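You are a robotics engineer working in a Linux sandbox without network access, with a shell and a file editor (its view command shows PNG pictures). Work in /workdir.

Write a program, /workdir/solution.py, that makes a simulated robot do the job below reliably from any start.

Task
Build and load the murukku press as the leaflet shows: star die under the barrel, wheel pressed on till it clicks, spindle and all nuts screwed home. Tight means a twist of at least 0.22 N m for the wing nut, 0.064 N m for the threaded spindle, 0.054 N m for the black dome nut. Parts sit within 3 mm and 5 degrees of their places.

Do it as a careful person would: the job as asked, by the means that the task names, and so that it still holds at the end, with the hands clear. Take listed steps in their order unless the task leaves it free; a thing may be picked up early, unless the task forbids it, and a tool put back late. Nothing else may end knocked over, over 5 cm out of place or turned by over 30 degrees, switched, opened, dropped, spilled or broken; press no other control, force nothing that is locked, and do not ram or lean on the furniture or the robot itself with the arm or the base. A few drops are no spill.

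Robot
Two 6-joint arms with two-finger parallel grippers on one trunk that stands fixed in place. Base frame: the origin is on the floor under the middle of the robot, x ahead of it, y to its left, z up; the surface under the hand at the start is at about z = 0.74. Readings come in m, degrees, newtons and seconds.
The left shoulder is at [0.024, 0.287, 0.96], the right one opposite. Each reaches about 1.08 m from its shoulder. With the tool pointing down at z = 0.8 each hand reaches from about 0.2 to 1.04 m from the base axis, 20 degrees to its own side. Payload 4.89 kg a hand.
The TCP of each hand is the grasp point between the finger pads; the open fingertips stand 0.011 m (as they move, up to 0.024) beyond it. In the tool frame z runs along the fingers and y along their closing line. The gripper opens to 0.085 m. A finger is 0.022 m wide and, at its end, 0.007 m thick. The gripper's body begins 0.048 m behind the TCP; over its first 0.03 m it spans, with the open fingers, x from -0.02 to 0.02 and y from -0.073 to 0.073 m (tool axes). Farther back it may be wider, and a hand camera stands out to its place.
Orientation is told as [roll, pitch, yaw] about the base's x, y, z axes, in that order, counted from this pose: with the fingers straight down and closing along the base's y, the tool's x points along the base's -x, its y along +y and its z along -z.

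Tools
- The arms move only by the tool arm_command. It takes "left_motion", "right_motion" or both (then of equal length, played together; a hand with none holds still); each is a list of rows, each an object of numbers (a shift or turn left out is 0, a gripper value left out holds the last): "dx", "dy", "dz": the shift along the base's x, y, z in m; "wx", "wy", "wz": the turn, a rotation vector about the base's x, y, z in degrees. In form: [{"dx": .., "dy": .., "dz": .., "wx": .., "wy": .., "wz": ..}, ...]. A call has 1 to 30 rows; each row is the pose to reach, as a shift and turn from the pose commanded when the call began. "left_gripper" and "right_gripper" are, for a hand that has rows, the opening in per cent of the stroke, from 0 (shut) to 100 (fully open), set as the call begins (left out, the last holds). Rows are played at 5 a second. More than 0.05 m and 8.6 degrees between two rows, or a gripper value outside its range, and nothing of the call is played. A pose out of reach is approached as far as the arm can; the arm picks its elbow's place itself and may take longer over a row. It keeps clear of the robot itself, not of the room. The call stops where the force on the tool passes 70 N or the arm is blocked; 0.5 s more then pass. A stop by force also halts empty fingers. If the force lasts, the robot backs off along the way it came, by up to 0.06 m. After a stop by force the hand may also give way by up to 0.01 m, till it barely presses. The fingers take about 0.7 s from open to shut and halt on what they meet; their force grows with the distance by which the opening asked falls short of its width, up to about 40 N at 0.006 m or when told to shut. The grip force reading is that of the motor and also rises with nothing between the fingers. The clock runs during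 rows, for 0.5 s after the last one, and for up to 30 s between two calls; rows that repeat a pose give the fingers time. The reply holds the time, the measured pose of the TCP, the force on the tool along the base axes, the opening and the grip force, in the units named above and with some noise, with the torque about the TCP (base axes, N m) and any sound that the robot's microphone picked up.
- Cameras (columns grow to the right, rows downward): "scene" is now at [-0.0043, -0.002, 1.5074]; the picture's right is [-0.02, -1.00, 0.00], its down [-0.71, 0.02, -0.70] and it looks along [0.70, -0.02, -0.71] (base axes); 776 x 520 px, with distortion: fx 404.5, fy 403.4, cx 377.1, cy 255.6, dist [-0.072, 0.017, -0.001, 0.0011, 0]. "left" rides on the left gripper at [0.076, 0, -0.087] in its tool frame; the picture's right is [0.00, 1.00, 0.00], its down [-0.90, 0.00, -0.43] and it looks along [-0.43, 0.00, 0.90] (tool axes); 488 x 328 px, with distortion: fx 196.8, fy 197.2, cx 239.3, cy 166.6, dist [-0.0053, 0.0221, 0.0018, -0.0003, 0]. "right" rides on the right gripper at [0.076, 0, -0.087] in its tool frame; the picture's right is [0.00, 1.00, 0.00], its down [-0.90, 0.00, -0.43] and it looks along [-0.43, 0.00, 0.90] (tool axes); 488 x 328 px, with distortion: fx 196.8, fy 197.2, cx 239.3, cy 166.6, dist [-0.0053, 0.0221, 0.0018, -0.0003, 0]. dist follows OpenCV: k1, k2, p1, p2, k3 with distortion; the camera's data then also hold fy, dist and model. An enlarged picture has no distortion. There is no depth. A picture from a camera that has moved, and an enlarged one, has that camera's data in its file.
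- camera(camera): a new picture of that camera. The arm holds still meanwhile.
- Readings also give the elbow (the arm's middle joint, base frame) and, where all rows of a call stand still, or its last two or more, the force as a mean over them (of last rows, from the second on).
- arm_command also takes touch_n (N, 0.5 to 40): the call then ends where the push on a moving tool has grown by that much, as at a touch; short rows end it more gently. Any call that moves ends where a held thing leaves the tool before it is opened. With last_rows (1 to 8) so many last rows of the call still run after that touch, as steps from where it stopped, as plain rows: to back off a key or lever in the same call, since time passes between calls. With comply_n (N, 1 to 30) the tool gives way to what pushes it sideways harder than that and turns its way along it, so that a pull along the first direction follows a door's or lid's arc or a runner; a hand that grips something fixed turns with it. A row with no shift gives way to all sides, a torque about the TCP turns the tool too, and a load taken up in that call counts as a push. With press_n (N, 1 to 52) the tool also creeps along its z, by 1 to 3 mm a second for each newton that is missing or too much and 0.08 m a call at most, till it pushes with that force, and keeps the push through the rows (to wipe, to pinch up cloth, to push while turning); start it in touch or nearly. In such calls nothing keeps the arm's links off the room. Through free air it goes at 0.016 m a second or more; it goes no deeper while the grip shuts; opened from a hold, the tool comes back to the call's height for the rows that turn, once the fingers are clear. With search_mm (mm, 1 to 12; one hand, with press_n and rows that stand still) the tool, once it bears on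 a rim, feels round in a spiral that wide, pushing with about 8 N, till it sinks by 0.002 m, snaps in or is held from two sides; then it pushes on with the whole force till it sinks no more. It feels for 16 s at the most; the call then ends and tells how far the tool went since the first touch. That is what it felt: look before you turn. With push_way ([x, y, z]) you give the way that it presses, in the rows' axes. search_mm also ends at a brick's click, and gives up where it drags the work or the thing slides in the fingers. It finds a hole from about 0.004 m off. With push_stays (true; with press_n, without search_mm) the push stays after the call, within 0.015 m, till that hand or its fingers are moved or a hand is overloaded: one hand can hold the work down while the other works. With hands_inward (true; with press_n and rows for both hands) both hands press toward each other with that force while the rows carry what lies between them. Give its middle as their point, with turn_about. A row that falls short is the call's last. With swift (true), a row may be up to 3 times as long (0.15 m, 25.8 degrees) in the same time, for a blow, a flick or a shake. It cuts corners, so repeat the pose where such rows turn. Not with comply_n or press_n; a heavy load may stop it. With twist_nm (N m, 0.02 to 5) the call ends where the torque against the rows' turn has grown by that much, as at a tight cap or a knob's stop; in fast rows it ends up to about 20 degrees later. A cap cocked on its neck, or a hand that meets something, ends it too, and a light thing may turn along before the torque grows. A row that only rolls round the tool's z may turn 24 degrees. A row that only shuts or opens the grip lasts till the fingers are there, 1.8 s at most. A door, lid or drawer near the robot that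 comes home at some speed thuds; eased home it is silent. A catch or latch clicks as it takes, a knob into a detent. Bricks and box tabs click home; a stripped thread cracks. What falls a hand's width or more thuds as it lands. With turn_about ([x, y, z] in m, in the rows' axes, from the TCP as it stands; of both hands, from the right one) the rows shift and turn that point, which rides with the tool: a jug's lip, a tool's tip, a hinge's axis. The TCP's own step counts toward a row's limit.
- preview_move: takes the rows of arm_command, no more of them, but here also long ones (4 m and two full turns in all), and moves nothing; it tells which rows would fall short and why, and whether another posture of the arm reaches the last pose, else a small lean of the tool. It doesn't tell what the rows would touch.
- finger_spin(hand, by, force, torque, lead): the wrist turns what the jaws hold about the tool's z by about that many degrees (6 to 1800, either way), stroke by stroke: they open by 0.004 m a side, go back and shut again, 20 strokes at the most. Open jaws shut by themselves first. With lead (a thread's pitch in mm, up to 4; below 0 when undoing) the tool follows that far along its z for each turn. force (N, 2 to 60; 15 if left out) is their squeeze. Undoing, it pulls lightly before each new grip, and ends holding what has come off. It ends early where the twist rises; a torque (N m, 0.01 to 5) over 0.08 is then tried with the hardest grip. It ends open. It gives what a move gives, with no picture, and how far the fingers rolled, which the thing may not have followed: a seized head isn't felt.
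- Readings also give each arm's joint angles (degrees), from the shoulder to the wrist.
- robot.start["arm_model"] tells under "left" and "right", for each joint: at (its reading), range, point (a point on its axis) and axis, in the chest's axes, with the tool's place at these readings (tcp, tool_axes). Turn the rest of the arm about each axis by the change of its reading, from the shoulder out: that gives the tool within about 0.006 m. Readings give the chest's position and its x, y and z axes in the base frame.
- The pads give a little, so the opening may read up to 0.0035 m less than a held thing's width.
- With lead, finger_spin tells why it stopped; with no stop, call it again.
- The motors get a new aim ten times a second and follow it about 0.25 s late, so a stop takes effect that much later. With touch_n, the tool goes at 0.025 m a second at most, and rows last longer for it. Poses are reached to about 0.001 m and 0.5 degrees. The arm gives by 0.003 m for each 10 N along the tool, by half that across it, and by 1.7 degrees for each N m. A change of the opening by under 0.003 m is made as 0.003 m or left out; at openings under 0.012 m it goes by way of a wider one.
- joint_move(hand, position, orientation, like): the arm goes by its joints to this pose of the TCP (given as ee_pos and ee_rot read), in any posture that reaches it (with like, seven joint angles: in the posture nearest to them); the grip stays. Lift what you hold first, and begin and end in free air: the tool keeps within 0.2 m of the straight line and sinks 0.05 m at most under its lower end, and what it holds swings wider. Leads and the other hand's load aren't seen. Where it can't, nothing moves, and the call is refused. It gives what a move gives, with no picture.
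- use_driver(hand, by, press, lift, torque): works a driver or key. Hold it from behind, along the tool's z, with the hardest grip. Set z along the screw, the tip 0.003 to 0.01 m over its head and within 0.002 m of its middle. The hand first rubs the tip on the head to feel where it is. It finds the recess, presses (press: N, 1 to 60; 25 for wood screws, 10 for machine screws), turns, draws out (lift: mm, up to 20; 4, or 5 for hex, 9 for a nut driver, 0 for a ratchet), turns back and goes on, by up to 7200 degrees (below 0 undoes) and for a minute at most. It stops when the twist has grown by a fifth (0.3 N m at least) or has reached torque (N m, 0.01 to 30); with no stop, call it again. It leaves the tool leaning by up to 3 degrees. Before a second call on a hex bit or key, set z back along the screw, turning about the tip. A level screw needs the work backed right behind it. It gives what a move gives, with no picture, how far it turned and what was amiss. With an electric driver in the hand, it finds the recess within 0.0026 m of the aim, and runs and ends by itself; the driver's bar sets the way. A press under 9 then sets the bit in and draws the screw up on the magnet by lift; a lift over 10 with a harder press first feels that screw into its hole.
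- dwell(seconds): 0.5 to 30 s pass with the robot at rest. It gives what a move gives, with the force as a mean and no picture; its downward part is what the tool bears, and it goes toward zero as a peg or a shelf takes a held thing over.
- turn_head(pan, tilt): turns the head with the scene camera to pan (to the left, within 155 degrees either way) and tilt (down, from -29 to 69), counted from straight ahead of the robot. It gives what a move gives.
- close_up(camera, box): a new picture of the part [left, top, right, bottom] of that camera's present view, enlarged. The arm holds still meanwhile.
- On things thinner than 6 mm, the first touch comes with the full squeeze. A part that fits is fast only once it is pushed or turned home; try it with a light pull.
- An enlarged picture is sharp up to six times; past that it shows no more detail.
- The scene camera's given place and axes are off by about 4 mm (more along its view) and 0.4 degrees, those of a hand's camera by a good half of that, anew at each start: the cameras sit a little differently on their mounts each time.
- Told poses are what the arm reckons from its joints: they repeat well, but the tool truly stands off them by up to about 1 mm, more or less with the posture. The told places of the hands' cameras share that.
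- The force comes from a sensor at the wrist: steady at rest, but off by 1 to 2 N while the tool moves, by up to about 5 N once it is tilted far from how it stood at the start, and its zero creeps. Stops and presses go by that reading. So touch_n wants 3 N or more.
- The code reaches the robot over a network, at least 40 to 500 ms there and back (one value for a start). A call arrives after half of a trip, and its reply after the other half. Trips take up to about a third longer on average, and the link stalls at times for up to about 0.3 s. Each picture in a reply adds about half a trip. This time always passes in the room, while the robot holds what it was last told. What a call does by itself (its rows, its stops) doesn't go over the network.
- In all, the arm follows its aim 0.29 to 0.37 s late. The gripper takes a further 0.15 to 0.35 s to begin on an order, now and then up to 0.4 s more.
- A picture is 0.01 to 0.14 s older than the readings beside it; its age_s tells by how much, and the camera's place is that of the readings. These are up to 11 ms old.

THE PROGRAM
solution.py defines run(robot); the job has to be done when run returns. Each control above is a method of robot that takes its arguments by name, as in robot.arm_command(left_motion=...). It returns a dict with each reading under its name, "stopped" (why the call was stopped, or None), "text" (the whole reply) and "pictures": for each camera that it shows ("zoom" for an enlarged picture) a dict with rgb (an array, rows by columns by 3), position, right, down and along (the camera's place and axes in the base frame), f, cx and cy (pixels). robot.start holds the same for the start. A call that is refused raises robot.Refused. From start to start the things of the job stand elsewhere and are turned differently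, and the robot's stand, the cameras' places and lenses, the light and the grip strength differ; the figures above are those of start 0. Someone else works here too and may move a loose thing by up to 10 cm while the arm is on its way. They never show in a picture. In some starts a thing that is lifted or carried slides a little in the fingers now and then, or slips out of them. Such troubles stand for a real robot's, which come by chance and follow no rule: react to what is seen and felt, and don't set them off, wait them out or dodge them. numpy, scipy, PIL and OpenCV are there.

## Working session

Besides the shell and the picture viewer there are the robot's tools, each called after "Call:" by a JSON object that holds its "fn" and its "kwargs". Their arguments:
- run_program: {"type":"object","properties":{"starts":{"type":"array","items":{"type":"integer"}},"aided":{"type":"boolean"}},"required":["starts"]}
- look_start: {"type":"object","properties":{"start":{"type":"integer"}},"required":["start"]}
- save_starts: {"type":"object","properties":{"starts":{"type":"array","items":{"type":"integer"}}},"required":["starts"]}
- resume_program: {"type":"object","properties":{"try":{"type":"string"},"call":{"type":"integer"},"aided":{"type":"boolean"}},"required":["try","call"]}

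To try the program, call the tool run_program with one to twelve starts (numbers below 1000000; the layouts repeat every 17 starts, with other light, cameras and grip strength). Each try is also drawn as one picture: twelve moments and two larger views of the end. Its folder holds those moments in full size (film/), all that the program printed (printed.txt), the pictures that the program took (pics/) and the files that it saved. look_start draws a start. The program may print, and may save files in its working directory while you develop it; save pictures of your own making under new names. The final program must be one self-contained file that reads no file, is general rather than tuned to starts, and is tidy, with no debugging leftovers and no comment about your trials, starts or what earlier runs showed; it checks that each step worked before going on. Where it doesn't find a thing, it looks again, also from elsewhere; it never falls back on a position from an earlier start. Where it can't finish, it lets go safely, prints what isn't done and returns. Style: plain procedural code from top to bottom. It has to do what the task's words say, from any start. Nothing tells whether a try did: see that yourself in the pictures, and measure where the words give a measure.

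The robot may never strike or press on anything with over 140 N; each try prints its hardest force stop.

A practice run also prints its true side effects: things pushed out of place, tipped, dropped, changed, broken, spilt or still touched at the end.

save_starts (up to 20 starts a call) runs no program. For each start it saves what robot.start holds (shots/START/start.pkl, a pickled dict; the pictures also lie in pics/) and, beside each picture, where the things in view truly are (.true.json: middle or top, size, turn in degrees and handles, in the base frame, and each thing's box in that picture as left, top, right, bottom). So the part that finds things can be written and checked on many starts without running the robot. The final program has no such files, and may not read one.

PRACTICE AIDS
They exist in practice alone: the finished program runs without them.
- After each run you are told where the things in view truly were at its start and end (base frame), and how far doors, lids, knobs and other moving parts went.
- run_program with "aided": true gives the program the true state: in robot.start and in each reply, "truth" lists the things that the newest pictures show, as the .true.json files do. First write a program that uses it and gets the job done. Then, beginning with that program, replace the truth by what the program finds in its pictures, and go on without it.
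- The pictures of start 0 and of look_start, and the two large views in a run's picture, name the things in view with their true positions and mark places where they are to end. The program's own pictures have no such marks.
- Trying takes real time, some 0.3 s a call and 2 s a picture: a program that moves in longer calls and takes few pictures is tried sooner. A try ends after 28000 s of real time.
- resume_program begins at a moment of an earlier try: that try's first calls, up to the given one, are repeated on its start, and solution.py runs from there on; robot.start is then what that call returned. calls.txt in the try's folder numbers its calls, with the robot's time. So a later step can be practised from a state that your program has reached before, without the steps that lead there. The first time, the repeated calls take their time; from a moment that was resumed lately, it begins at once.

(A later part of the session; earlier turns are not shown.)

```bash
cd /workdir && ls && ls dev runs | head -120 && wc -l src/*.py && cat dev/build.py && cat dev/m1.py
```

```text
dev
pics
runs
shots
solution.py
src
start0
v
dev:
LL.pkl
base.py
build.py
c2.py
cal.py
cal2.py
coll.py
cs.py
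ev.py
fake.py
fall
fev.py
flip.py
fm.py
fset.py
hooks.py
lg
lib.py
m1.py
m2.py
m3.py
m4.py
mkset.py
mont.py
pairs.py
parts0.py
pev.py
plan.py
set
src_027
src_030
src_033
sub.py
x1.py

runs:
002_start1
003_start0
004_start0
005_start0
006_start0
007_start1
007_start10
007_start2
007_start3
007_start4
007_start5
007_start7
007_start8
008_start0
009_start0
010_start0
011_start0
012_start0
013_start0
014_start0
015_start0
016_start0
017_start0
018_start3
018_start5
018_start7
019_start3
020_start3
021_start3
022_start3
023_start3
024_start11
024_start12
024_start13
024_start14
024_start15
024_start16
024_start6
024_start9
025_start3
026_start3
027_start0
027_start5
027_start7
028_start18
028_start22
028_start26
028_start28
029_start35
029_start39
029_start43
029_start45
030_start2
030_start4
030_start6
031_start10
031_start8
032_start13
032_start8
033_start17
033_start19
033_start20
033_start21
033_start23
033_start27
035_start21
036_start21
037_start21
038_start21
039_start21
040_start23
041_start21
042_start23
   119 src/a_geom.py
   131 src/b_shapes.py
   108 src/c_parts.py
   187 src/d_fit.py
   213 src/e_find.py
   174 src/f_move.py
   308 src/g_look.py
   335 src/h_handle.py
   146 src/i_screw.py
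   285 src/j_job.py
  2006 total
"build.py [main.py [state.pkl]] [keep]: with no arguments the final program"
import sys,glob,base64,zlib,re
a=[x for x in sys.argv[1:] if x!='keep']
s=''.join(open(f).read() for f in sorted(glob.glob('/workdir/src/*.py'))).rstrip()+'\n'
if a:
    st=base64.b64encode(zlib.compress(open(a[1],'rb').read())).decode() if len(a)>1 else ''
    first=int(re.search(r'state_(\d+)',a[1]).group(1)) if st else 0
    s+=f'\nKEEP={"keep" in sys.argv}\nSTATE="{st}"\nFIRST={first}\n'+open('/workdir/dev/hooks.py').read()+open(a[0]).read()
else: s=re.sub(r'(?m)^ *L\(.*\n','',s)
compile(s,'s','exec'); open('/workdir/solution.py','w').write(s); print(len(s.split('\n')),'lines')
def dev_main(cell):
    vars(cell).setdefault("failed",[])
    if not STATE:
        persist(cell, get_ready, tries=2); save('ready')
        for t in cell.things: L('seen',t.name,rel(t.pose))
    done=sum(t.fitted for t in cell.things)
    try:
        for name in STEPS[done:]:
            L('=====',name)
            persist(cell, fit, name); save(name.replace(' ',''))
        print('DONE')
    except Trouble as t:
        print('STOP',name,t)
    park(cell)
```

```bash
cd /workdir && cat src/a_geom.py src/b_shapes.py src/c_parts.py
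```

```text
import itertools
from types import SimpleNamespace

import cv2
import numpy as np
from numpy.linalg import inv as inverse
from scipy.spatial import ConvexHull, cKDTree
from scipy.spatial.transform import Rotation

# ---------------------------------------------------------------- frames

MM = 0.001
X, Y, Z = np.eye(3)
HANDS = ("left", "right")
DOWN = np.diag([-1.0, 1.0, -1.0, 1.0])
MIRROR = np.diag([1.0, -1.0, 1.0, 1.0])


def shift(x=0.0, y=0.0, z=0.0):
    T = np.eye(4)
    T[:3, 3] = x, y, z
    return T


def turn(axis, degrees=1.0):
    T = np.eye(4)
    T[:3, :3] = cv2.Rodrigues(np.radians(degrees) * np.asarray(axis, float))[0]
    return T


def apply(T, points):
    return np.asarray(points) @ T[:3, :3].T + T[:3, 3]


def unit(v):
    return v / np.maximum(np.linalg.norm(v, axis=-1, keepdims=True), 1e-12)


def angle(a, b):
    return np.degrees(np.arctan2(np.linalg.norm(np.cross(a, b)), np.dot(a, b)))


def heading(v):
    return np.degrees(np.arctan2(v[1], v[0]))


def wrap(degrees, period=360):
    return (degrees + period / 2) % period - period / 2


def turn_between(A, B):
    """The rotation vector, in degrees, that turns frame A into frame B."""
    return Rotation.from_matrix(B[:3, :3] @ A[:3, :3].T).as_rotvec(degrees=True)


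def turned_about(T, point, axis, degrees=1.0):
    return shift(*point) @ turn(axis, degrees) @ shift(*-np.asarray(point)) @ T


def moved_to(T, point):
    return shift(*(np.asarray(point) - T[:3, 3])) @ T


def aligned(T, old, new):
    """T, turned about its origin by the least turn that takes direction old to new."""
    axis = np.cross(old, new)
    if np.linalg.norm(axis) < 1e-9:
        axis = np.cross(old, [0.6, 0.48, 0.64])
    return turned_about(T, T[:3, 3], unit(axis), angle(old, new))


# ---------------------------------------------------------------- arms

SHOULDER = np.array([0.06, -0.42, 0.96])
UPPER_ARM, FOREARM, WRIST_SIDE, WRIST_AHEAD, TOOL_LENGTH = 0.425, 0.392, 0.134, 0.1, 0.242
JOINT_LOW = np.array([-100, -60, 9, -30, 15, -171])
JOINT_HIGH = np.array([100, 108, 158, 240, 165, 171])


def sided(hand, T):
    """The left arm is the right one's mirror image."""
    return MIRROR @ T @ MIRROR if hand == "left" else T


def arm_frames(hand, q):
    """Frames at shoulder, elbow, first wrist joint, wrist centre and TCP."""
    shoulder = shift(*SHOULDER) @ turn(Z, q[0]) @ turn(Y, q[1])
    elbow = shoulder @ shift(z=UPPER_ARM) @ turn(Y, q[2])
    wrist = elbow @ shift(z=FOREARM) @ turn(Y, -q[3])
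    centre = wrist @ shift(WRIST_AHEAD, WRIST_SIDE) @ turn(X, 90 - q[4])
    tcp = centre @ turn(Z, -q[5]) @ DOWN @ shift(z=TOOL_LENGTH)
    return [sided(hand, T) for T in (shoulder, elbow, wrist, centre, tcp)]


def joints_for(hand, tool, leeway=0):
    """Joint angles for a tool pose with the elbow up, or None if it is out of reach."""
    T = sided(hand, tool)
    w = T[:3, 3] - TOOL_LENGTH * T[:3, 2] - SHOULDER
    radius = np.hypot(w[0], w[1])
    if radius < 0.25:
        return None
    q1 = heading(w) - np.degrees(np.arcsin(WRIST_SIDE / radius))
    plane = turn(Z, -q1)[:3, :3]
    w, R = plane @ w, plane @ T[:3, :3]
    pitch = np.arctan2(-R[0, 2], -R[2, 2])
    ahead, up = w[0] - WRIST_AHEAD * np.cos(pitch), w[2] + WRIST_AHEAD * np.sin(pitch)
    cosine = (ahead ** 2 + up ** 2 - UPPER_ARM ** 2 - FOREARM ** 2) / (2 * UPPER_ARM * FOREARM)
    if abs(cosine) > 1 + leeway / 200:
        return None
    cosine = np.clip(cosine, -1, 1)
    q3 = np.arccos(cosine)
    q2 = np.arctan2(ahead, up) - np.arctan2(FOREARM * np.sin(q3), UPPER_ARM + FOREARM * cosine)
    rest = turn(Y, -np.degrees(pitch))[:3, :3] @ R @ DOWN[:3, :3]
    q5 = np.pi / 2 - np.arctan2(-rest[1, 2], rest[2, 2])
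    q6 = np.arctan2(rest[0, 1], rest[0, 0])
    q = np.r_[q1, np.degrees([q2, q3, q2 + q3 - pitch, q5, q6])]
    return q if np.all(q > JOINT_LOW - leeway) and np.all(q < JOINT_HIGH + leeway) else None


# ---------------------------------------------------------------- shapes (given in mm)

def circle(radius, z, count, x=0.0, y=0.0):
    a = np.linspace(0, 2 * np.pi, count, endpoint=False)
    return np.c_[x + radius * np.cos(a), y + radius * np.sin(a), np.full(count, z)]


def ring(inner, outer, low, high, x=0.0, y=0.0, top=None):
    """A tube along z; top is its outer radius at the upper end if it tapers."""
    top = outer if top is None else top
    rims = {(outer, low), (top, high), (inner, low), (inner, high)}
    return {"ring": MM * np.array([x, y, inner, outer, top, low, high]),
            "circles": [MM * np.array([x, y, r, z]) for r, z in sorted(rims) if r > 0], "lines": [], "bore": MM * inner,
            "loops": [MM * circle(r, z, 12 + 2 * int(outer), x, y) for r, z in ((outer, low), (top, high))]}


def prism(outline, low, high, pose=np.eye(4), corners=True):
    """A convex outline, counter-clockwise, raised from low to high."""
    under, over = (MM * np.c_[outline, np.full(len(outline), z)] for z in (low, high))
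    normals = np.r_[unit(np.cross(np.roll(under, -1, 0) - under, Z)), [-Z, Z]] @ pose[:3, :3].T
    under, over = apply(pose, under), apply(pose, over)
    lines = [(loop[i - 1], loop[i]) for loop in (under, over) for i in range(len(loop))]
    return {"normals": normals, "offsets": np.sum(normals * np.r_[under, under[:1], over[:1]], 1),
            "circles": [], "lines": lines + (list(zip(under, over)) if corners else []), "bore": 0,
            "loops": [under, over]}


def box(x0, x1, y0, y1, z0, z1, pose=np.eye(4)):
    return prism([(x0, y0), (x1, y0), (x1, y1), (x0, y1)], z0, z1, pose)


def rounded(x, y, radius):
    """The outline of a rectangle with round corners."""
    arcs = np.radians([90 * corner + a for corner in range(4) for a in (0, 30, 60, 90)])
    signs = np.repeat([(1, 1), (-1, 1), (-1, -1), (1, -1)], 4, 0)
    return signs * (x - radius, y - radius) + radius * np.c_[np.cos(arcs), np.sin(arcs)]


def unseen(solid):
    """The solid as an obstacle only, with no edges to look for."""
    return {key: value for key, value in solid.items() if key != "ring"} | {"circles": [], "lines": []}


def marks(circles=(), lines=()):
    """Edges on a face: circles as (x, y, radius, z), lines as pairs of points."""
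    return {"circles": [MM * np.array(c) for c in circles], "lines": [MM * np.array(ends) for ends in lines]}


def smooth(shape):
    """A convex shape with rounded edges, of which only the outline shows."""
    return [solid | {"smooth": True} for solid in shape]


def between(a, b, step):
    """Points from a to b; both may be lists of points."""
    return np.linspace(a, b, int(np.max(np.linalg.norm(b - a, axis=-1)) / step) + 2)


def surface(shape, step):
    """Points all over the outside of the shape."""
    points = []
    for solid in shape:
        if "loops" in solid:
            loops = np.array(solid["loops"])
            sides = [between(loops[:, i - 1], loops[:, i], step)[1:] for i in range(loops.shape[1])]
            under, over = np.concatenate(sides).swapaxes(0, 1)
            points += [between(under, over, step)] + [
                between(loop, loop.mean(0) + solid["bore"] * unit(loop - loop.mean(0)), step) for loop in (under, over)]
    points = np.concatenate([patch.reshape(-1, 3) for patch in points])
    return points[np.unique(np.round(points / (0.8 * step)), axis=0, return_index=True)[1]]


def hidden(shape, points, eye):
    """Which of the points the shape hides from the eye."""
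    ray = eye - points
    ray[np.abs(ray) < 1e-9] = 1e-9
    out = np.zeros(len(points), bool)
    skin = 0.15 * MM
    for solid in shape:
        if "ring" in solid:
            x, y, inner, outer, top, low, high = solid["ring"]
            ends = (np.array([[low + skin], [high - skin]]) - points[:, 2]) / ray[:, 2]
            flat = points[:, :2] - (x, y)
            a, b, c = np.sum(ray[:, :2] ** 2, 1), np.sum(flat * ray[:, :2], 1), np.sum(flat ** 2, 1)
            wall, bore = (np.sqrt(np.maximum(b * b - a * (c - r * r), 0))
                          for r in (min(outer, top) - skin, inner + skin))
            enter = np.maximum(np.maximum(ends.min(0), (-b - wall) / a), 0)
            leave = np.minimum(np.minimum(ends.max(0), (-b + wall) / a), 1)
            out |= (enter < leave) & ~((inner > 0) & (enter >= (-b - bore) / a) & (leave <= (-b + bore) / a))
        elif "normals" in solid:
            slope = ray @ solid["normals"].T + 1e-12
            cross = (solid["offsets"] - skin - points @ solid["normals"].T) / slope
            enter = np.maximum(np.where(slope < 0, cross, 0).max(1), 0)
            out |= enter < np.where(slope > 0, cross, 1).min(1)
    return out


def in_sight(blocks, points, eye):
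    """Which of the points none of these (shape, pose) pairs hides from the eye."""
    seen = np.ones(len(points), bool)
    for shape, pose in blocks:
        seen &= ~hidden(shape, apply(inverse(pose), points), apply(inverse(pose), eye))
    return seen


def limbs(solid, eye):
    """The two straight outlines of a ring as the eye sees it."""
    x, y, _, outer, top, low, high = solid["ring"]
    to_eye = eye - (x, y, low)
    facing = (outer + (top - outer) * to_eye[2] / (high - low)) / max(np.hypot(*to_eye[:2]), 1e-9)
    angles = np.arctan2(to_eye[1], to_eye[0]) + np.arccos(np.clip(facing, -1, 1)) * np.array([-1, 1])
    return [[(x + r * np.cos(a), y + r * np.sin(a), z) for r, z in ((outer, low), (top, high))]
            for a in angles if abs(facing) < 0.95]


def edge_points(shape, eye, step):
    """Points and directions along the edges and outlines of the shape that the eye sees."""
    points, ways = [], []
    for solid in shape:
        for x, y, radius, z in solid["circles"]:
            points.append(circle(radius, z, int(2 * np.pi * radius / step) + 1, x, y))
            ways.append(np.cross(Z, points[-1] - (x, y, z)) / radius)
        for a, b in np.array(solid["lines"] + (limbs(solid, eye) if "ring" in solid else [])):
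            count = int(np.linalg.norm(b - a) / step + 0.6)
            points.append(a + np.outer((np.arange(count) + 0.5) / max(count, 1), b - a))
            ways.append(np.tile(unit(b - a), (count, 1)))
    points, ways = np.concatenate(points), np.concatenate(ways)
    seen = ~hidden(shape, points, eye)
    return points[seen], ways[seen]


# ---------------------------------------------------------------- the kit (mm; origin under the base's middle)

SIDES = (1, -1)
STUD_Y, SIDE_RING_Y, PLATE_TOP, DECK_TOP, STUD_TOP = 58, 115.5, 7.9, 52, 160.2
STUDS = [ring(0, 3.8, DECK_TOP, STUD_TOP, y=side * STUD_Y) for side in SIDES]
BASE = [box(-55.3, 55.3, -150.7, 150.7, 0, PLATE_TOP), box(-36, 36, -72, 72, 41.5, DECK_TOP),
        box(-36, 36, 54, 72, PLATE_TOP, 41.5), box(-36, 36, -72, -54, PLATE_TOP, 41.5),
        box(50.4, 56.4, -39.5, 39.5, PLATE_TOP, 18.8), ring(29.65, 33, DECK_TOP, 55.7),
        marks([(0, 0, 20.6, DECK_TOP)]),
        *[ring(29, 32.8, PLATE_TOP, 11, y=side * SIDE_RING_Y) for side in SIDES],
        *STUDS]

BOARD_LOW, BOARD_HIGH, BOARD_THICKNESS = MM * np.array([-230, -430]), MM * np.array([110, 430]), 12 * MM
AREA_LOW, AREA_HIGH = MM * np.array([-250, -540]), MM * np.array([260, 540])
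TABLE_HEIGHT = 0.74
HOLDERS = [ring(6.5, 14.3, 0, 28.3, 53.7, -365),
           *[ring(0, 3, 0, 8, x, y) for x, y in ((-100, -200), (-100, -275), (-176, -270))],
           *[ring(0, radius, 0, top, x, y) for x, radius, top in ((-20, 6, 10), (-20, 3.3, 15), (60, 3, 20))
             for y in (-210, -265)],
           *[box(-60, -20, y - 4, y + 4, 0, 10) for y in (255, 335)]]
LEAFLET, LEAFLET_ROOM = [box(0, 1, -214, 214, 0, 306)], [box(-10, 10, -250, 250, -15, 325)]

DIE = [ring(25.7, 27.95, 1.3, 12), ring(0, 26.65, 0, 3), marks([(0, 0, 25, 3)])]
WING = [(7.5, 2.6), (15.9, 7.1), (18.25, 16.6), (17.1, 18.9), (12.8, 19.7), (10.6, 18.9), (7, 12)]
PAN_RIM = np.c_[rounded(49.7, 51.6, 9), np.full(16, 12.6)]


def kind(shape, colour, grips, count=1, spin=0, rests=(0, 90, 180), homes=(), fill=0.9, ridged=False, give=0, clear=0.45,
         either_way=False):
    """A kind of part, standing on its origin as it does in the press.

    A grip is (point between the pads, width, how far the fingertips reach past it, closing directions).
    spin is the turn after which the part looks the same (0: round), rests are the tilts it can lie at,
    and homes the places of its holders on the board."""
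    cloud, sparse = (np.r_[points, points[points[:, 2] < points[:, 2].min() + 1e-6] * (0.95, 0.95, 0)]
                     for points in (surface(shape, 2 * MM), surface(shape, 4 * MM)))
    hull = ConvexHull(np.concatenate([loop for solid in shape for loop in solid.get("loops", ())] + [cloud[cloud[:, 2] == 0]]))
    return SimpleNamespace(shape=shape, colour=colour, grips=grips, count=count, spin=spin, rests=rests, homes=homes,
                           lying=next((tilt for tilt in rests if 80 < tilt < 120), None),
                           fill=fill, ridged=ridged, clear=clear, either_way=either_way, give=give * MM, cloud=cloud, faces=hull.equations,
                           sparse=np.r_[sparse, hull.points[hull.vertices]],
                           middle=(cloud.min(0) + cloud.max(0)) / 2, radius=np.ptp(cloud, axis=0).max() / 2)


ALL_ROUND = range(0, 360, 15)
DIE_GRIPS = [((0, 0, 9), 56, 4, ALL_ROUND), ((0, 0, 4.5), 56, 3, ALL_ROUND)]
KINDS = {
    "catch pan": kind([marks(lines=list(zip(PAN_RIM, np.roll(PAN_RIM, 1, 0)))), box(-58, -50.2, -16, 16, 9.6, 30),
                       unseen(prism(rounded(49, 51, 9), 0, 12))], "steel",
                      [((-54, 0, 23), 8, 7.5, (90, 270))], spin=360, rests=(0,)),
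    "steel die": kind(DIE, "steel", DIE_GRIPS, count=2, rests=(0, 180)),
    "star die": kind(DIE, "brass", DIE_GRIPS, rests=(0, 180), fill=0.7),
    "barrel": kind([ring(22.2, 24.55, 1.2, 62), ring(21.45, 23.35, 0, 61.4)], "brass",
                   [((0, 0, z), 49, 10, ALL_ROUND) for z in (50, 36, 20)], rests=(0, 90), fill=0.6),
    "dough": kind(smooth([ring(0, 17.4, 0, 2.8, top=19.5), ring(0, 19.5, 2.8, 33.2),
                          ring(0, 19.5, 33.2, 36, top=17.4)]), "dough", [((0, 0, 26), 39, 7, ALL_ROUND)],
                  rests=(0, 90), fill=0.75, give=4, clear=0.35, either_way=True),
    "piston": kind([ring(0, 21.2, 1.5, 10), ring(0, 9, 10, 36)], "steel", [((0, 0, 31), 18, 4.5, ALL_ROUND)],
                   rests=(0, 115, 180)),
    "sleeve": kind([ring(4.5, 7.95, 0.8, 84)], "steel", [((0, 0, z), 16, 9, ALL_ROUND) for z in (72, 52)], count=2,
                   rests=(0, 90), homes=[(60, -210, 0), (60, -265, 0)], fill=0.25, either_way=True),
    "bridge": kind([box(-15, 15, -72.8, 72.8, 0, 12), ring(6.1, 13.5, 12, 22),
                    marks([(0, side * STUD_Y, 4.3, 12) for side in SIDES])], "green",
                   [((0, 0, 7), 30, 5, (90, 270)), ((0, 0, 18), 27, 4, ALL_ROUND)], spin=180,
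                   homes=[(-40, 295, 10)]),
    "washer": kind([ring(4.8, 9.95, 0.4, 2.4)], "steel", [((0, 0, 1.2), 20, -2, ALL_ROUND)], count=2, rests=(0,),
                   homes=[(-20, -210, 10), (-20, -265, 10)], either_way=True),
    "wing nut": kind([ring(4.4, 8.3, 0, 12), *[prism(WING, -1.7, 1.7, turn(Z, a) @ turn(X, 90), False)
                                               for a in (0, 180)]], "brass",
                     [((0, 0, 6), 16.5, 3.5, (0, 180)), ((0, 0, 15.5), 36.5, 4.5, (90, 270))], count=2, spin=180,
                     fill=0.55),
    "spindle": kind([ring(0, 4.3, 1.2, 59), ring(0, 12.4, 59, 71.5), ring(0, 4.2, 71.5, 89), ring(0, 2.5, 89, 97),
                     unseen(ring(0, 5, 1.2, 59))], "steel", [((0, 0, 65.3), 25.5, 5, ALL_ROUND)],
                    rests=(69, 76, 83, 90, 97, 104), fill=0.75, ridged=True, clear=0.3),
    "wheel": kind([ring(30.8, 38.9, 1.3, 8), ring(5.1, 11, 1.3, 18),
                   *[box(10, 32, -4.1, 4.1, 2.4, 7, turn(Z, a)) for a in (0, 120, 240)]], "red",
                  [((0, 0, 13.5), 22, 3.5, ALL_ROUND), ((0, 0, 4.5), 77.8, 4, ALL_ROUND)], spin=120, rests=(0, 165),
                  fill=0.55),
    "dome nut": kind([ring(0, 10.9, 0.6, 12.6), ring(0, 10.9, 12.6, 17.1, top=7), marks([(0, 0, 4.5, 0.6)])], "black",
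                     [((0, 0, z), 22, bite, ALL_ROUND) for z, bite in ((7.5, 4.5), (9.5, 3.5), (4, 3.5))], fill=0.45),
}


# ---------------------------------------------------------------- the gripper (mm, tool frame)

STROKE = 85.3 * MM
CAMERA = shift(0.0755, 0, -0.0874) @ turn(Y, -25.48) @ turn(Z, 90)
PAD_EDGES = [marks(lines=[line for s in SIDES for line in (
    ((11, s * 43.85, -26.4), (11, s * 43.85, 5)), ((11, s * 48.94, -26.4), (11, s * 48.94, 5)),
    ((11, s * 43.85, -26.4), (11, s * 48.94, -26.4)), ((-11, s * 42.48, -20.4), (-11, s * 42.48, 5)),
    ((-5, s * 42.48, 11), (5, s * 42.48, 11)), ((10.04, s * 43.85, 8.85), (10.04, s * 48.94, 8.85)))])]
FINGER = [prism(rounded(11, 18.75, 5.5) - (0, 18.75), -6.4, 0, turn(X, 90)), box(-8, 8, 0, 12.5, -45, -6.5),
          box(-14, 14, -2, 33, -62, -44)]
BODY = [box(-20, 20, -76, 76, -95, -48), ring(0, 38, -170, -95), box(-56, -32, -15, 15, -125, -82),
        box(62, 98, -15, 15, -118, -81), box(35, 70, -15, 15, -128, -100)]
FINGER_POINTS = np.r_[surface(FINGER[:2], 3.5 * MM), surface(FINGER[2:], 7 * MM)]
BODY_POINTS = surface(BODY, 12 * MM)


def fingertip(width):
    """How far the fingertips stand beyond the TCP at this opening."""
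    return MM * (np.sqrt(57.15 ** 2 - (width / MM / 2 - 4.9) ** 2) - 31.9)


def finger_frames(width):
    return [turn(Z, a) @ shift(0, width / 2, fingertip(width)) for a in (0, 180)]
```

```bash
cd /workdir && cat src/d_fit.py src/e_find.py
```

```text
# ---------------------------------------------------------------- fitting shapes to pictures

def make_view(picture, lens=np.eye(4), blocks=()):
    """A picture with its camera frame; blocks are (shape, pose) pairs that stand in the way."""
    eye = np.eye(4)
    axes = np.array([picture[k] for k in ("right", "down", "along")]).T
    eye[:3, :3], eye[:3, 3] = Rotation.from_matrix(axes).as_matrix(), picture["position"]
    rgb = np.asarray(picture["rgb"])
    return {"rgb": rgb, "tone": np.log(cv2.GaussianBlur(rgb.astype(np.float32), (0, 0), 0.8) + 20),
            "eye": eye @ lens, "f": picture["f"], "centre": np.array([picture["cx"], picture["cy"]]),
            "blocks": list(blocks), "open": np.ones(rgb.shape[:2], np.float32)}


def project(view, points):
    local = apply(inverse(view["eye"]), points)
    return view["centre"] + view["f"] * local[..., :2] / np.maximum(local[..., 2:], 1e-3)


def rays(view, pixels):
    flat = (np.asarray(pixels, float) - view["centre"]) / view["f"]
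    return unit(np.concatenate([flat, np.ones_like(flat[..., :1])], -1)) @ view["eye"][:3, :3].T


def at_height(view, pixels, z):
    way = rays(view, pixels)
    return view["eye"][:3, 3] + way * (z - view["eye"][2, 3]) / way[..., 2:]


def sample(image, pixels):
    pixels = pixels.astype(np.float32)
    return cv2.remap(image, pixels[..., 0], pixels[..., 1], cv2.INTER_LINEAR, borderMode=cv2.BORDER_REPLICATE)


def pixel_size(view, point):
    return np.linalg.norm(point - view["eye"][:3, 3]) / view["f"]


def outline_in(view, shape, pose, spacing):
    """The shape's visible edge points (in its own frame), their pixels and the pixels' normals."""
    eye = view["eye"][:3, 3]
    points, ways = edge_points(shape, apply(inverse(pose), eye), spacing * pixel_size(view, pose[:3, 3]))
    world = apply(pose, points)
    pixels = project(view, world)
    along = unit(project(view, apply(pose, points + 1e-4 * ways)) - pixels)
    keep = np.all((pixels > 3) & (pixels < np.array(view["rgb"].shape[1::-1]) - 4), 1)
    if "smooth" in shape[0] and keep.any():
        rim = ConvexHull(pixels, qhull_options="QJ").equations
        keep &= np.max(pixels @ rim[:, :2].T + rim[:, 2], 1) > -0.5
    keep &= in_sight(view["blocks"], world, eye)
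    return points[keep], pixels[keep], along[keep, ::-1] * (1, -1)


def unexplained(view):
    """The view with the edges of its blocks shut out."""
    mask = np.ones_like(view["open"])
    for shape, pose in view["blocks"]:
        for pixel in outline_in(view, shape, pose, 2)[1]:
            cv2.circle(mask, np.round(pixel).astype(int).tolist(), int(0.7 * MM / pixel_size(view, pose[:3, 3]) + 3), 0, -1)
    return view | {"open": mask}


def nearest_edges(view, pixels, normals, reach):
    """For each pixel, the distance along its normal to the likeliest edge, and how clear that is."""
    steps = np.arange(-np.ceil(reach) - 2, np.ceil(reach) + 2.1, 0.5)
    line = pixels[:, None] + steps[:, None] * normals[:, None]
    side = normals[:, None, ::-1] * (1, -1)
    tone = sum(sample(view["tone"], line + k * side) for k in (-2, 0, 2)) / 3
    slope = np.linalg.norm(tone[:, 2:] - tone[:, :-2], axis=2)
    before, here, after = slope[:, :-2], slope[:, 1:-1], slope[:, 2:]
    where = steps[2:-2] + 0.25 * (before - after) / np.minimum(before - 2 * here + after, -1e-6)
    clear = here ** 2 / (here ** 2 + 0.06 ** 2) * (here >= before) * (here > after) * sample(view["open"], line[:, 2:-2])
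    best = np.argmax(clear * np.exp(-np.minimum(0.5 * (where / (0.6 * reach)) ** 2, 30)), 1)
    rows = np.arange(len(pixels))
    return np.clip(where[rows, best], -2 * reach, 2 * reach), clear[rows, best]


def nudge(x):
    """A small shift (mm) and turn (degrees) as a frame."""
    return shift(*MM * x[:3]) @ turn(x[3:6])


def refine(scenes, spread, reaches=(8, 6, 4, 3, 2, 2), spacing=6):
    """Fits the parameters x, expected within spread of zero, so that the (view, shape, pose) triples
    of scenes(x) lie on the pictures' edges. Gives x and the share of the edges found in each view."""
    spread = np.asarray(spread, float)
    x = np.zeros(len(spread))
    for reach in reaches:
        A, b, shares = np.diag(1 / spread ** 2), -x / spread ** 2, []
        varied = [scenes(x + 0.01 * e) for e in np.eye(len(x))]
        for i, (view, shape, pose) in enumerate(scenes(x)):
            points, pixels, normals = outline_in(view, shape, pose, spacing)
            if len(points) < 8:
                shares.append(0.0)
                continue
            miss, clear = nearest_edges(view, pixels, normals, reach)
            J = np.array([np.sum((project(v[i][0], apply(v[i][2], points)) - pixels) * normals, 1) / 0.01
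                          for v in varied]).T
            weight = clear / (1 + (miss / (0.5 * reach)) ** 2) ** 2 * spacing / (6 * reach ** 2)
            A += J.T @ (J * weight[:, None])
            b += J.T @ (weight * miss)
            shares.append(float(np.mean(clear * np.exp(-0.5 * (miss / 1.5) ** 2))))
        x = x + np.linalg.solve(A, b)
    return x, np.array(shares)


def fit_pose(views, shape, guess, spread, frame=None, reaches=(8, 6, 4, 3, 2, 2)):
    """The shape's pose near the guess; spread is the doubt along and about the axes of the frame
    (given on the shape), else of the room. The shape may swell a little, so that its size in a
    picture doesn't count for too much."""
    points = edge_points(shape, Z, 5 * MM)[0]
    middle, size = points.mean(0), np.ptp(points, axis=0).max()
    at = shift(*apply(guess, middle)) if frame is None else guess @ frame
    rest = inverse(at) @ guess

    def scenes(x):
        swell = shift(*middle) @ np.diag([1 + x[6] * MM / size] * 3 + [1]) @ shift(*-middle)
        return [(view, shape, at @ nudge(x) @ rest @ swell) for view in views]

    return at @ nudge(refine(scenes, [*spread, 0.25], reaches)[0]) @ rest


def edge_field(view, scale):
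    """The picture's edges, shrunk by scale, as two channels: cosine and sine of twice their angle."""
    slopes = (cv2.Sobel(view["tone"], cv2.CV_32F, *order, scale=0.25) * view["open"][..., None] for order in ((1, 0), (0, 1)))
    gx, gy = (np.float32(scale) * cv2.resize(cv2.GaussianBlur(slope, (0, 0), 0.6 * np.sqrt(scale ** 2 - 0.99)), None,
                                 fx=1 / scale, fy=1 / scale, interpolation=cv2.INTER_AREA) for slope in slopes)
    xx, yy, xy = np.sum(gx * gx, 2), np.sum(gy * gy, 2), np.sum(gx * gy, 2)
    return cv2.GaussianBlur(np.dstack([xx - yy, 2 * xy]) / (xx + yy + 0.15 ** 2)[..., None], (0, 0), 0.7)


def best_shifts(views, shape, guesses, offsets, grain):
    """For each guess, the offset at which its edges agree best with the pictures: (score, pose), best first."""
    scores = np.zeros((len(guesses), len(offsets)))
    for view in views:
        scale = max(grain / pixel_size(view, guesses[0][:3, 3]), 1.0)
        span = int(1.3 * np.linalg.norm(offsets, axis=1).max() / grain) + 1
        field = np.pad(edge_field(view, scale), ((span + 1,) * 2, (span + 1,) * 2, (0, 0)))
        windows = np.lib.stride_tricks.sliding_window_view(field, (2 * span + 1,) * 2, (0, 1))
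        for score, guess in zip(scores, guesses):
            points, pixels, n = outline_in(view, shape, guess, 2.5 * scale)
            if len(points):
                middle = apply(guess, points.mean(0))
                moves = np.round((project(view, middle + offsets) - project(view, middle)) / scale).astype(int)
                across, down = span + np.clip(moves, -span, span).T
                u, v = ((pixels + 0.5) / scale + 1).astype(int).T
                wanted = np.c_[n[:, 0] ** 2 - n[:, 1] ** 2, 2 * n[:, 0] * n[:, 1]].astype(np.float32)
                score += np.einsum("ij,ijkl->kl", wanted, windows[v, u])[down, across] - 0.15 * len(n)
    found = [(score.max(), shift(*offsets[score.argmax()]) @ guess) for score, guess in zip(scores, guesses)]
    return sorted(found, key=lambda pair: -pair[0])


def grid(x, y, z, step):
    """Offsets (given in mm) that fill a box round zero."""
    sides = [step * np.arange(-round(half / step), round(half / step) + 1) for half in (x, y, z)]
    return MM * np.array(list(itertools.product(*sides)))


def agreement(views, shape, pose):
    """The length of edge (mm) that the pictures confirm, less a part of what they don't, and its share."""
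    found = total = 0.0
    for view in views:
        points, pixels, normals = outline_in(view, shape, pose, 4)
        if len(points):
            miss, clear = nearest_edges(view, pixels, normals, 2)
            length = 4 * pixel_size(view, pose[:3, 3]) / MM
            found += length * np.sum(clear * np.exp(-0.5 * (miss / 1.2) ** 2))
            total += length * len(points)
    return found - 0.4 * total, found / max(total, 1e-9)


def fits(views, shape, guesses, offsets, grain=MM, tries=5, spread=(3, 3, 3, 8, 8, 8), frame=None):
    """The most promising of the guesses, shifted by the offsets and refined."""
    coarse = min(max(2.5 * grain / pixel_size(views[0], guesses[0][:3, 3]), 3), 12)
    starts = []
    for _, guess in best_shifts(views, shape, guesses, offsets, grain):
        if len(starts) < 2 or all(np.linalg.norm(turn_between(guess, other)) > 14 for other in starts):
            starts.append(guess)
        if len(starts) == tries:
            break
    return [fit_pose(views, shape, guess, spread, frame, np.geomspace(coarse, 2, 7)) for guess in starts]


def locate(views, shape, *search):
    """The best of the fits: (pose, score, share)."""
    return max(((pose, *agreement(views, shape, pose)) for pose in fits(views, shape, *search)), key=lambda fit: fit[1])


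# ---------------------------------------------------------------- finding the parts in pictures

# Colours as log(red / green), log(blue / green) and log(brightness), each relative to the mat's.
COLOURS = {"mat": [(0, 0, 0), (0, 0, -0.35), (0, 0, 0.5)], "wood": [(0.14, -0.57, 0.25), (0.14, -0.55, -0.3)],
           "green": [(-0.66, -0.57, 0.2), (-0.6, -0.55, -0.5), (-0.4, -0.48, 0.6)],
           "red": [(0.8, -0.36, -0.4), (1.1, -0.3, -1.2)],
           "steel": [(-0.15, -0.28, 0.3), (-0.15, -0.28, 1.0)], "black": [(-0.13, -0.22, -0.8), (-0.1, -0.2, -1.5)],
           "brass": [(0.1, -1.1, 0.5), (0.3, -1.05, -0.6), (-0.1, -0.9, 1.1)], "dough": [(0.02, -0.68, 0.85)]}
MAT_HUE = np.array([0.17, 0.25])
LIFT = 35 * MM


def colour_mask(view, colour):
    if "colours" not in view:
        tone = np.log(cv2.GaussianBlur(view["rgb"].astype(np.float32), (0, 0), 1) + 4)
        hues = np.dstack([tone[..., 0] - tone[..., 1], tone[..., 2] - tone[..., 1], tone[..., 1]])
        mat = np.linalg.norm(hues[..., :2] - MAT_HUE, axis=2) < 0.15
        hues -= np.median(hues[mat], 0) if mat.mean() > 0.05 else np.r_[MAT_HUE, np.median(hues[..., 2]) - 0.25]
        far = [np.min([np.sum(((hues - np.float32(tint)) * np.float32((1.4, 1, 0.3))) ** 2, 2) for tint in tints], 0)
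               for tints in COLOURS.values()]
        view["colours"] = np.argmin(far, 0)
    return view["colours"] == list(COLOURS).index(colour)


def in_picture(view, points, border=0.0):
    pixels = project(view, points)
    return np.all((pixels > border) & (pixels < np.array(view["rgb"].shape[1::-1]) - 1 - border), -1)


def covered(view, blocks):
    """The pixels that these (shape, pose) pairs take up."""
    mask = np.zeros(view["rgb"].shape[:2], np.uint8)
    for shape, pose in blocks:
        for solid in shape:
            if "loops" in solid:
                local = apply(inverse(view["eye"]) @ pose, np.concatenate(solid["loops"]))
                if local[:, 2].min() > 0.01:
                    corners = view["centre"] + view["f"] * local[:, :2] / local[:, 2:]
                    cv2.fillConvexPoly(mask, cv2.convexHull(np.round(corners).astype(np.int32)), 1)
    return mask


def disc(view, point, size):
    across = int(size / pixel_size(view, point)) | 1
    return cv2.getStructuringElement(cv2.MORPH_ELLIPSE, (across, across))


def colour_share(views, part, pose, colour=None):
    """How much of the part's outline, as far as it is in sight, is filled with its own or this colour."""
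    points, right, seen = apply(pose, part.sparse), 0, 1
    for view in views:
        inside, shown = covered(view, [(part.shape, pose)]), np.zeros(view["rgb"].shape[:2], np.uint8)
        for pixel in project(view, points[in_sight(view["blocks"], points, view["eye"][:3, 3])]):
            cv2.circle(shown, pixel.astype(int).tolist(), int(3 * MM / pixel_size(view, points[0])) + 1, 1, -1)
        right += np.sum(inside & shown & colour_mask(view, colour or part.colour))
        seen += np.sum(inside & shown)
    return right / seen


def prepared(views, part, point):
    """Shiny ridges are smoothed over, so that only the outline of a ridged part is left."""
    if not part.ridged:
        return views
    return [view | {"tone": cv2.GaussianBlur(cv2.morphologyEx(view["tone"], cv2.MORPH_CLOSE, disc(view, point, 5 * MM)),
                                             (0, 0), 1)} for view in views]


def on_board(cell, points, border=0.0):
    flat = apply(inverse(cell.base), points)[..., :2]
    return np.all((flat > BOARD_LOW + border) & (flat < BOARD_HIGH - border), -1)


def ground(cell, points, margin=0.0):
    return cell.base[2, 3] - BOARD_THICKNESS * ~on_board(cell, points, -margin)


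def resting(cell, part, point, rotation):
    """The part, so turned, with its middle over the point and its lowest spot on the ground."""
    pose = shift(*point) @ rotation @ shift(*-part.middle)
    points = apply(pose, part.sparse)
    return shift(z=np.max(ground(cell, points) - points[:, 2])) @ pose


def resting_poses(cell, part, point, step):
    """The ways in which the part may lie at this point: flat, or leaning over the board's edge."""
    outs = [out for out in np.array([X, -X, Y, -Y]) @ cell.base[:3, :3].T
            if on_board(cell, point - part.radius * out) and not on_board(cell, point + 12 * MM * out)]
    poses = []
    for tilt in part.rests:
        for yaw in range(0, 360 if tilt % 180 else part.spin or 1, step):
            rotation = turn(Z, yaw) @ turn(X, tilt)
            poses.append(resting(cell, part, point, rotation))
            for out in outs:
                beyond = next(spot for spot in point + MM * np.outer(range(0, 20, 2), out)
                              if not on_board(cell, spot - 3 * MM * out))
                leaning = [resting(cell, part, beyond, turn(np.cross(Z, out), lean) @ rotation) for lean in range(6, 30, 2)]
                poses.append(min(leaning, key=lambda pose: apply(pose, part.middle)[2]))
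    return poses


def tumbled_poses(cell, part, point):
    """The part at this point, turned every way and raised clear of the ground."""
    step = 15 if part.radius > 20 * MM else 20
    poses = [resting(cell, part, point, turn(Z, yaw) @ turn(X, tilt) @ turn(Z, roll - np.sign(90 - tilt) * yaw))
             for tilt in range(0, 181, step) for roll in range(0, part.spin or 1, step + 10)
             for yaw in np.linspace(0, 360, int(360 / step * np.sin(np.radians(tilt))) + 1, endpoint=False)]
    return [shift(z=max(point[2] - apply(pose, part.middle)[2], 0)) @ pose for pose in poses]


def settled(cell, part, pose):
    """The pose with the small errors in its height and slope taken out; None unless it lies on level ground."""
    facing = -part.faces[:, :3] @ pose[2, :3]
    foot = part.faces[np.argmax(facing / -(part.faces @ np.r_[part.middle, 1])), :3]
    down, middle = pose[:3, :3] @ foot, apply(pose, part.middle)
    level = resting(cell, part, middle, aligned(moved_to(pose, (0, 0, 0)), down, -Z))
    points = apply(level, part.sparse)
    feet = points[points[:, 2] < points[:, 2].min() + 0.5 * MM]
    near = angle(down, -Z) < 5 and np.linalg.norm(apply(level, part.middle) - middle) < 3 * MM
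    return level if near and np.all(feet[:, 2] - ground(cell, feet) < MM) else None


def flipped(part, pose):
    return pose @ turned_about(np.eye(4), part.middle, X, 180)


def blobs(cell, view, colour, heights):
    """Patches of this colour that nothing known explains: (point at each of the heights, area in square mm)."""
    centre = at_height(view, np.array(view["rgb"].shape[1::-1]) / 2, cell.base[2, 3])
    known = view["blocks"] + scenery(cell) + [(LEAFLET_ROOM, cell.leaflet @ shift(-10 * MM))]
    mask = colour_mask(view, colour) > cv2.dilate(covered(view, known), disc(view, centre, 9 * MM))
    mask = cv2.morphologyEx(mask.astype(np.uint8), cv2.MORPH_CLOSE, disc(view, centre, 4 * MM))
    flat = apply(inverse(cell.base), at_height(view, np.c_[columns, rows], cell.base[2, 3] + 5 * MM))[:, :2]
    mask[rows, columns] = np.all((flat > AREA_LOW) & (flat < AREA_HIGH), 1)
    mask = cv2.morphologyEx(mask, cv2.MORPH_OPEN, disc(view, centre, 3 * MM))
    _, _, stats, middles = cv2.connectedComponentsWithStats(mask)
    return [(point, area * (pixel_size(view, point) / MM) ** 2) for height in heights
            for point, area in zip(at_height(view, middles[1:], cell.base[2, 3] + height * MM), stats[1:, 4])]


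def the_press(cell):
    """The press as far as it is built, as (shape, pose) pairs."""
    return [(BASE, cell.base)] + [(KINDS[thing.name].shape, thing.pose) for thing in cell.things if thing.fitted]


def scenery(cell, without=None):
    """All that is known to stand on the table, as (shape, pose) pairs."""
    return [(BASE, cell.base), (HOLDERS, cell.base), (LEAFLET, cell.leaflet)] + [
        (KINDS[thing.name].shape, thing.pose) for thing in cell.things if thing is not without]


def candidates(cell, views, name):
    """Fits of the part at all the unexplained patches of its colour: (quality, pose), best first.
    A standing sleeve mirrors the mat, so that only its top shows."""
    part, heights = KINDS[name], (10, 80) if name == "sleeve" else (10,)
    size = np.prod(np.sort(np.ptp(part.cloud, axis=0))[1:]) / MM ** 2
    patches = sorted((patch for view in views for patch in blobs(cell, view, part.colour, heights)), key=lambda p: -p[1])
    tried, found = [], []
    for point, area in patches:
        seeing = [view for view in views if in_picture(view, point, 5)]
        if area < 0.07 * size or not seeing or any(np.linalg.norm(point - other) < 12 * MM for other in tried):
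            continue
        tried.append(point)
        doubt = np.clip(max(0.8 * part.radius / MM, 0.6 * np.sqrt(area)), 14, 36)
        pose, _, share = locate(prepared(seeing, part, point), part.shape, resting_poses(cell, part, point, 15),
                                grid(doubt, doubt, 3, 1.5), 1.3 * MM, 3, (3, 3, 1.5, 6, 6, 6))
        found.append((share * min(colour_share(seeing, part, pose) / part.fill, 1), pose))
    return sorted(found, key=lambda pair: -pair[0])


def loose(name, pose):
    return SimpleNamespace(name=name, pose=pose, fitted=False, placed=False, lift=LIFT)


def middle_of(thing):
    return apply(thing.pose, KINDS[thing.name].middle)


def missing(cell, name):
    return KINDS[name].count - sum(thing.name == name for thing in cell.things)


def forget(cell, thing):
    cell.things = [other for other in cell.things if other is not thing]


def add_thing(cell, thing):
    """Notes a part if one of its kind is missing, no other is in its place and it wasn't sought there in vain."""
    taken = [middle_of(other) for other in cell.things] + [point for name, point in cell.mistaken if name == thing.name]
    if missing(cell, thing.name) and all(np.linalg.norm(point - middle_of(thing)) > 14 * MM for point in taken):
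        cell.things.append(thing)


def spot_parts(cell, views):
    """Finds the loose parts in the pictures: on their holders, then anywhere. For those that don't show
    clearly, what was known before counts for more than a faint likeness."""
    before, faint = [thing for thing in cell.things if not thing.fitted], []
    cell.things = [thing for thing in cell.things if thing.fitted]
    for name, part in KINDS.items():
        for home in (cell.base @ shift(*MM * np.array(home)) for home in part.homes):
            seeing = [view for view in views if in_picture(view, apply(home, part.middle), 10)]
            if seeing and missing(cell, name):
                pose, _, share = locate(seeing, part.shape, [home], grid(3, 3, 0, 1), MM, 1, (2, 2, 1, 1, 1, 2))
                if share > 0.45:
                    add_thing(cell, loose(name, pose))
    for name in sorted(KINDS, key=lambda name: -KINDS[name].radius * (0.8 if name == "barrel" else 1)):
        for quality, pose in candidates(cell, views, name) if missing(cell, name) else ():
            if quality > 0.42:
                add_thing(cell, loose(name, pose))
            elif quality > 0.15:
                faint.append((quality, loose(name, pose)))
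    for thing in before + [thing for _, thing in sorted(faint, key=lambda pair: -pair[0])]:
        add_thing(cell, thing)
```

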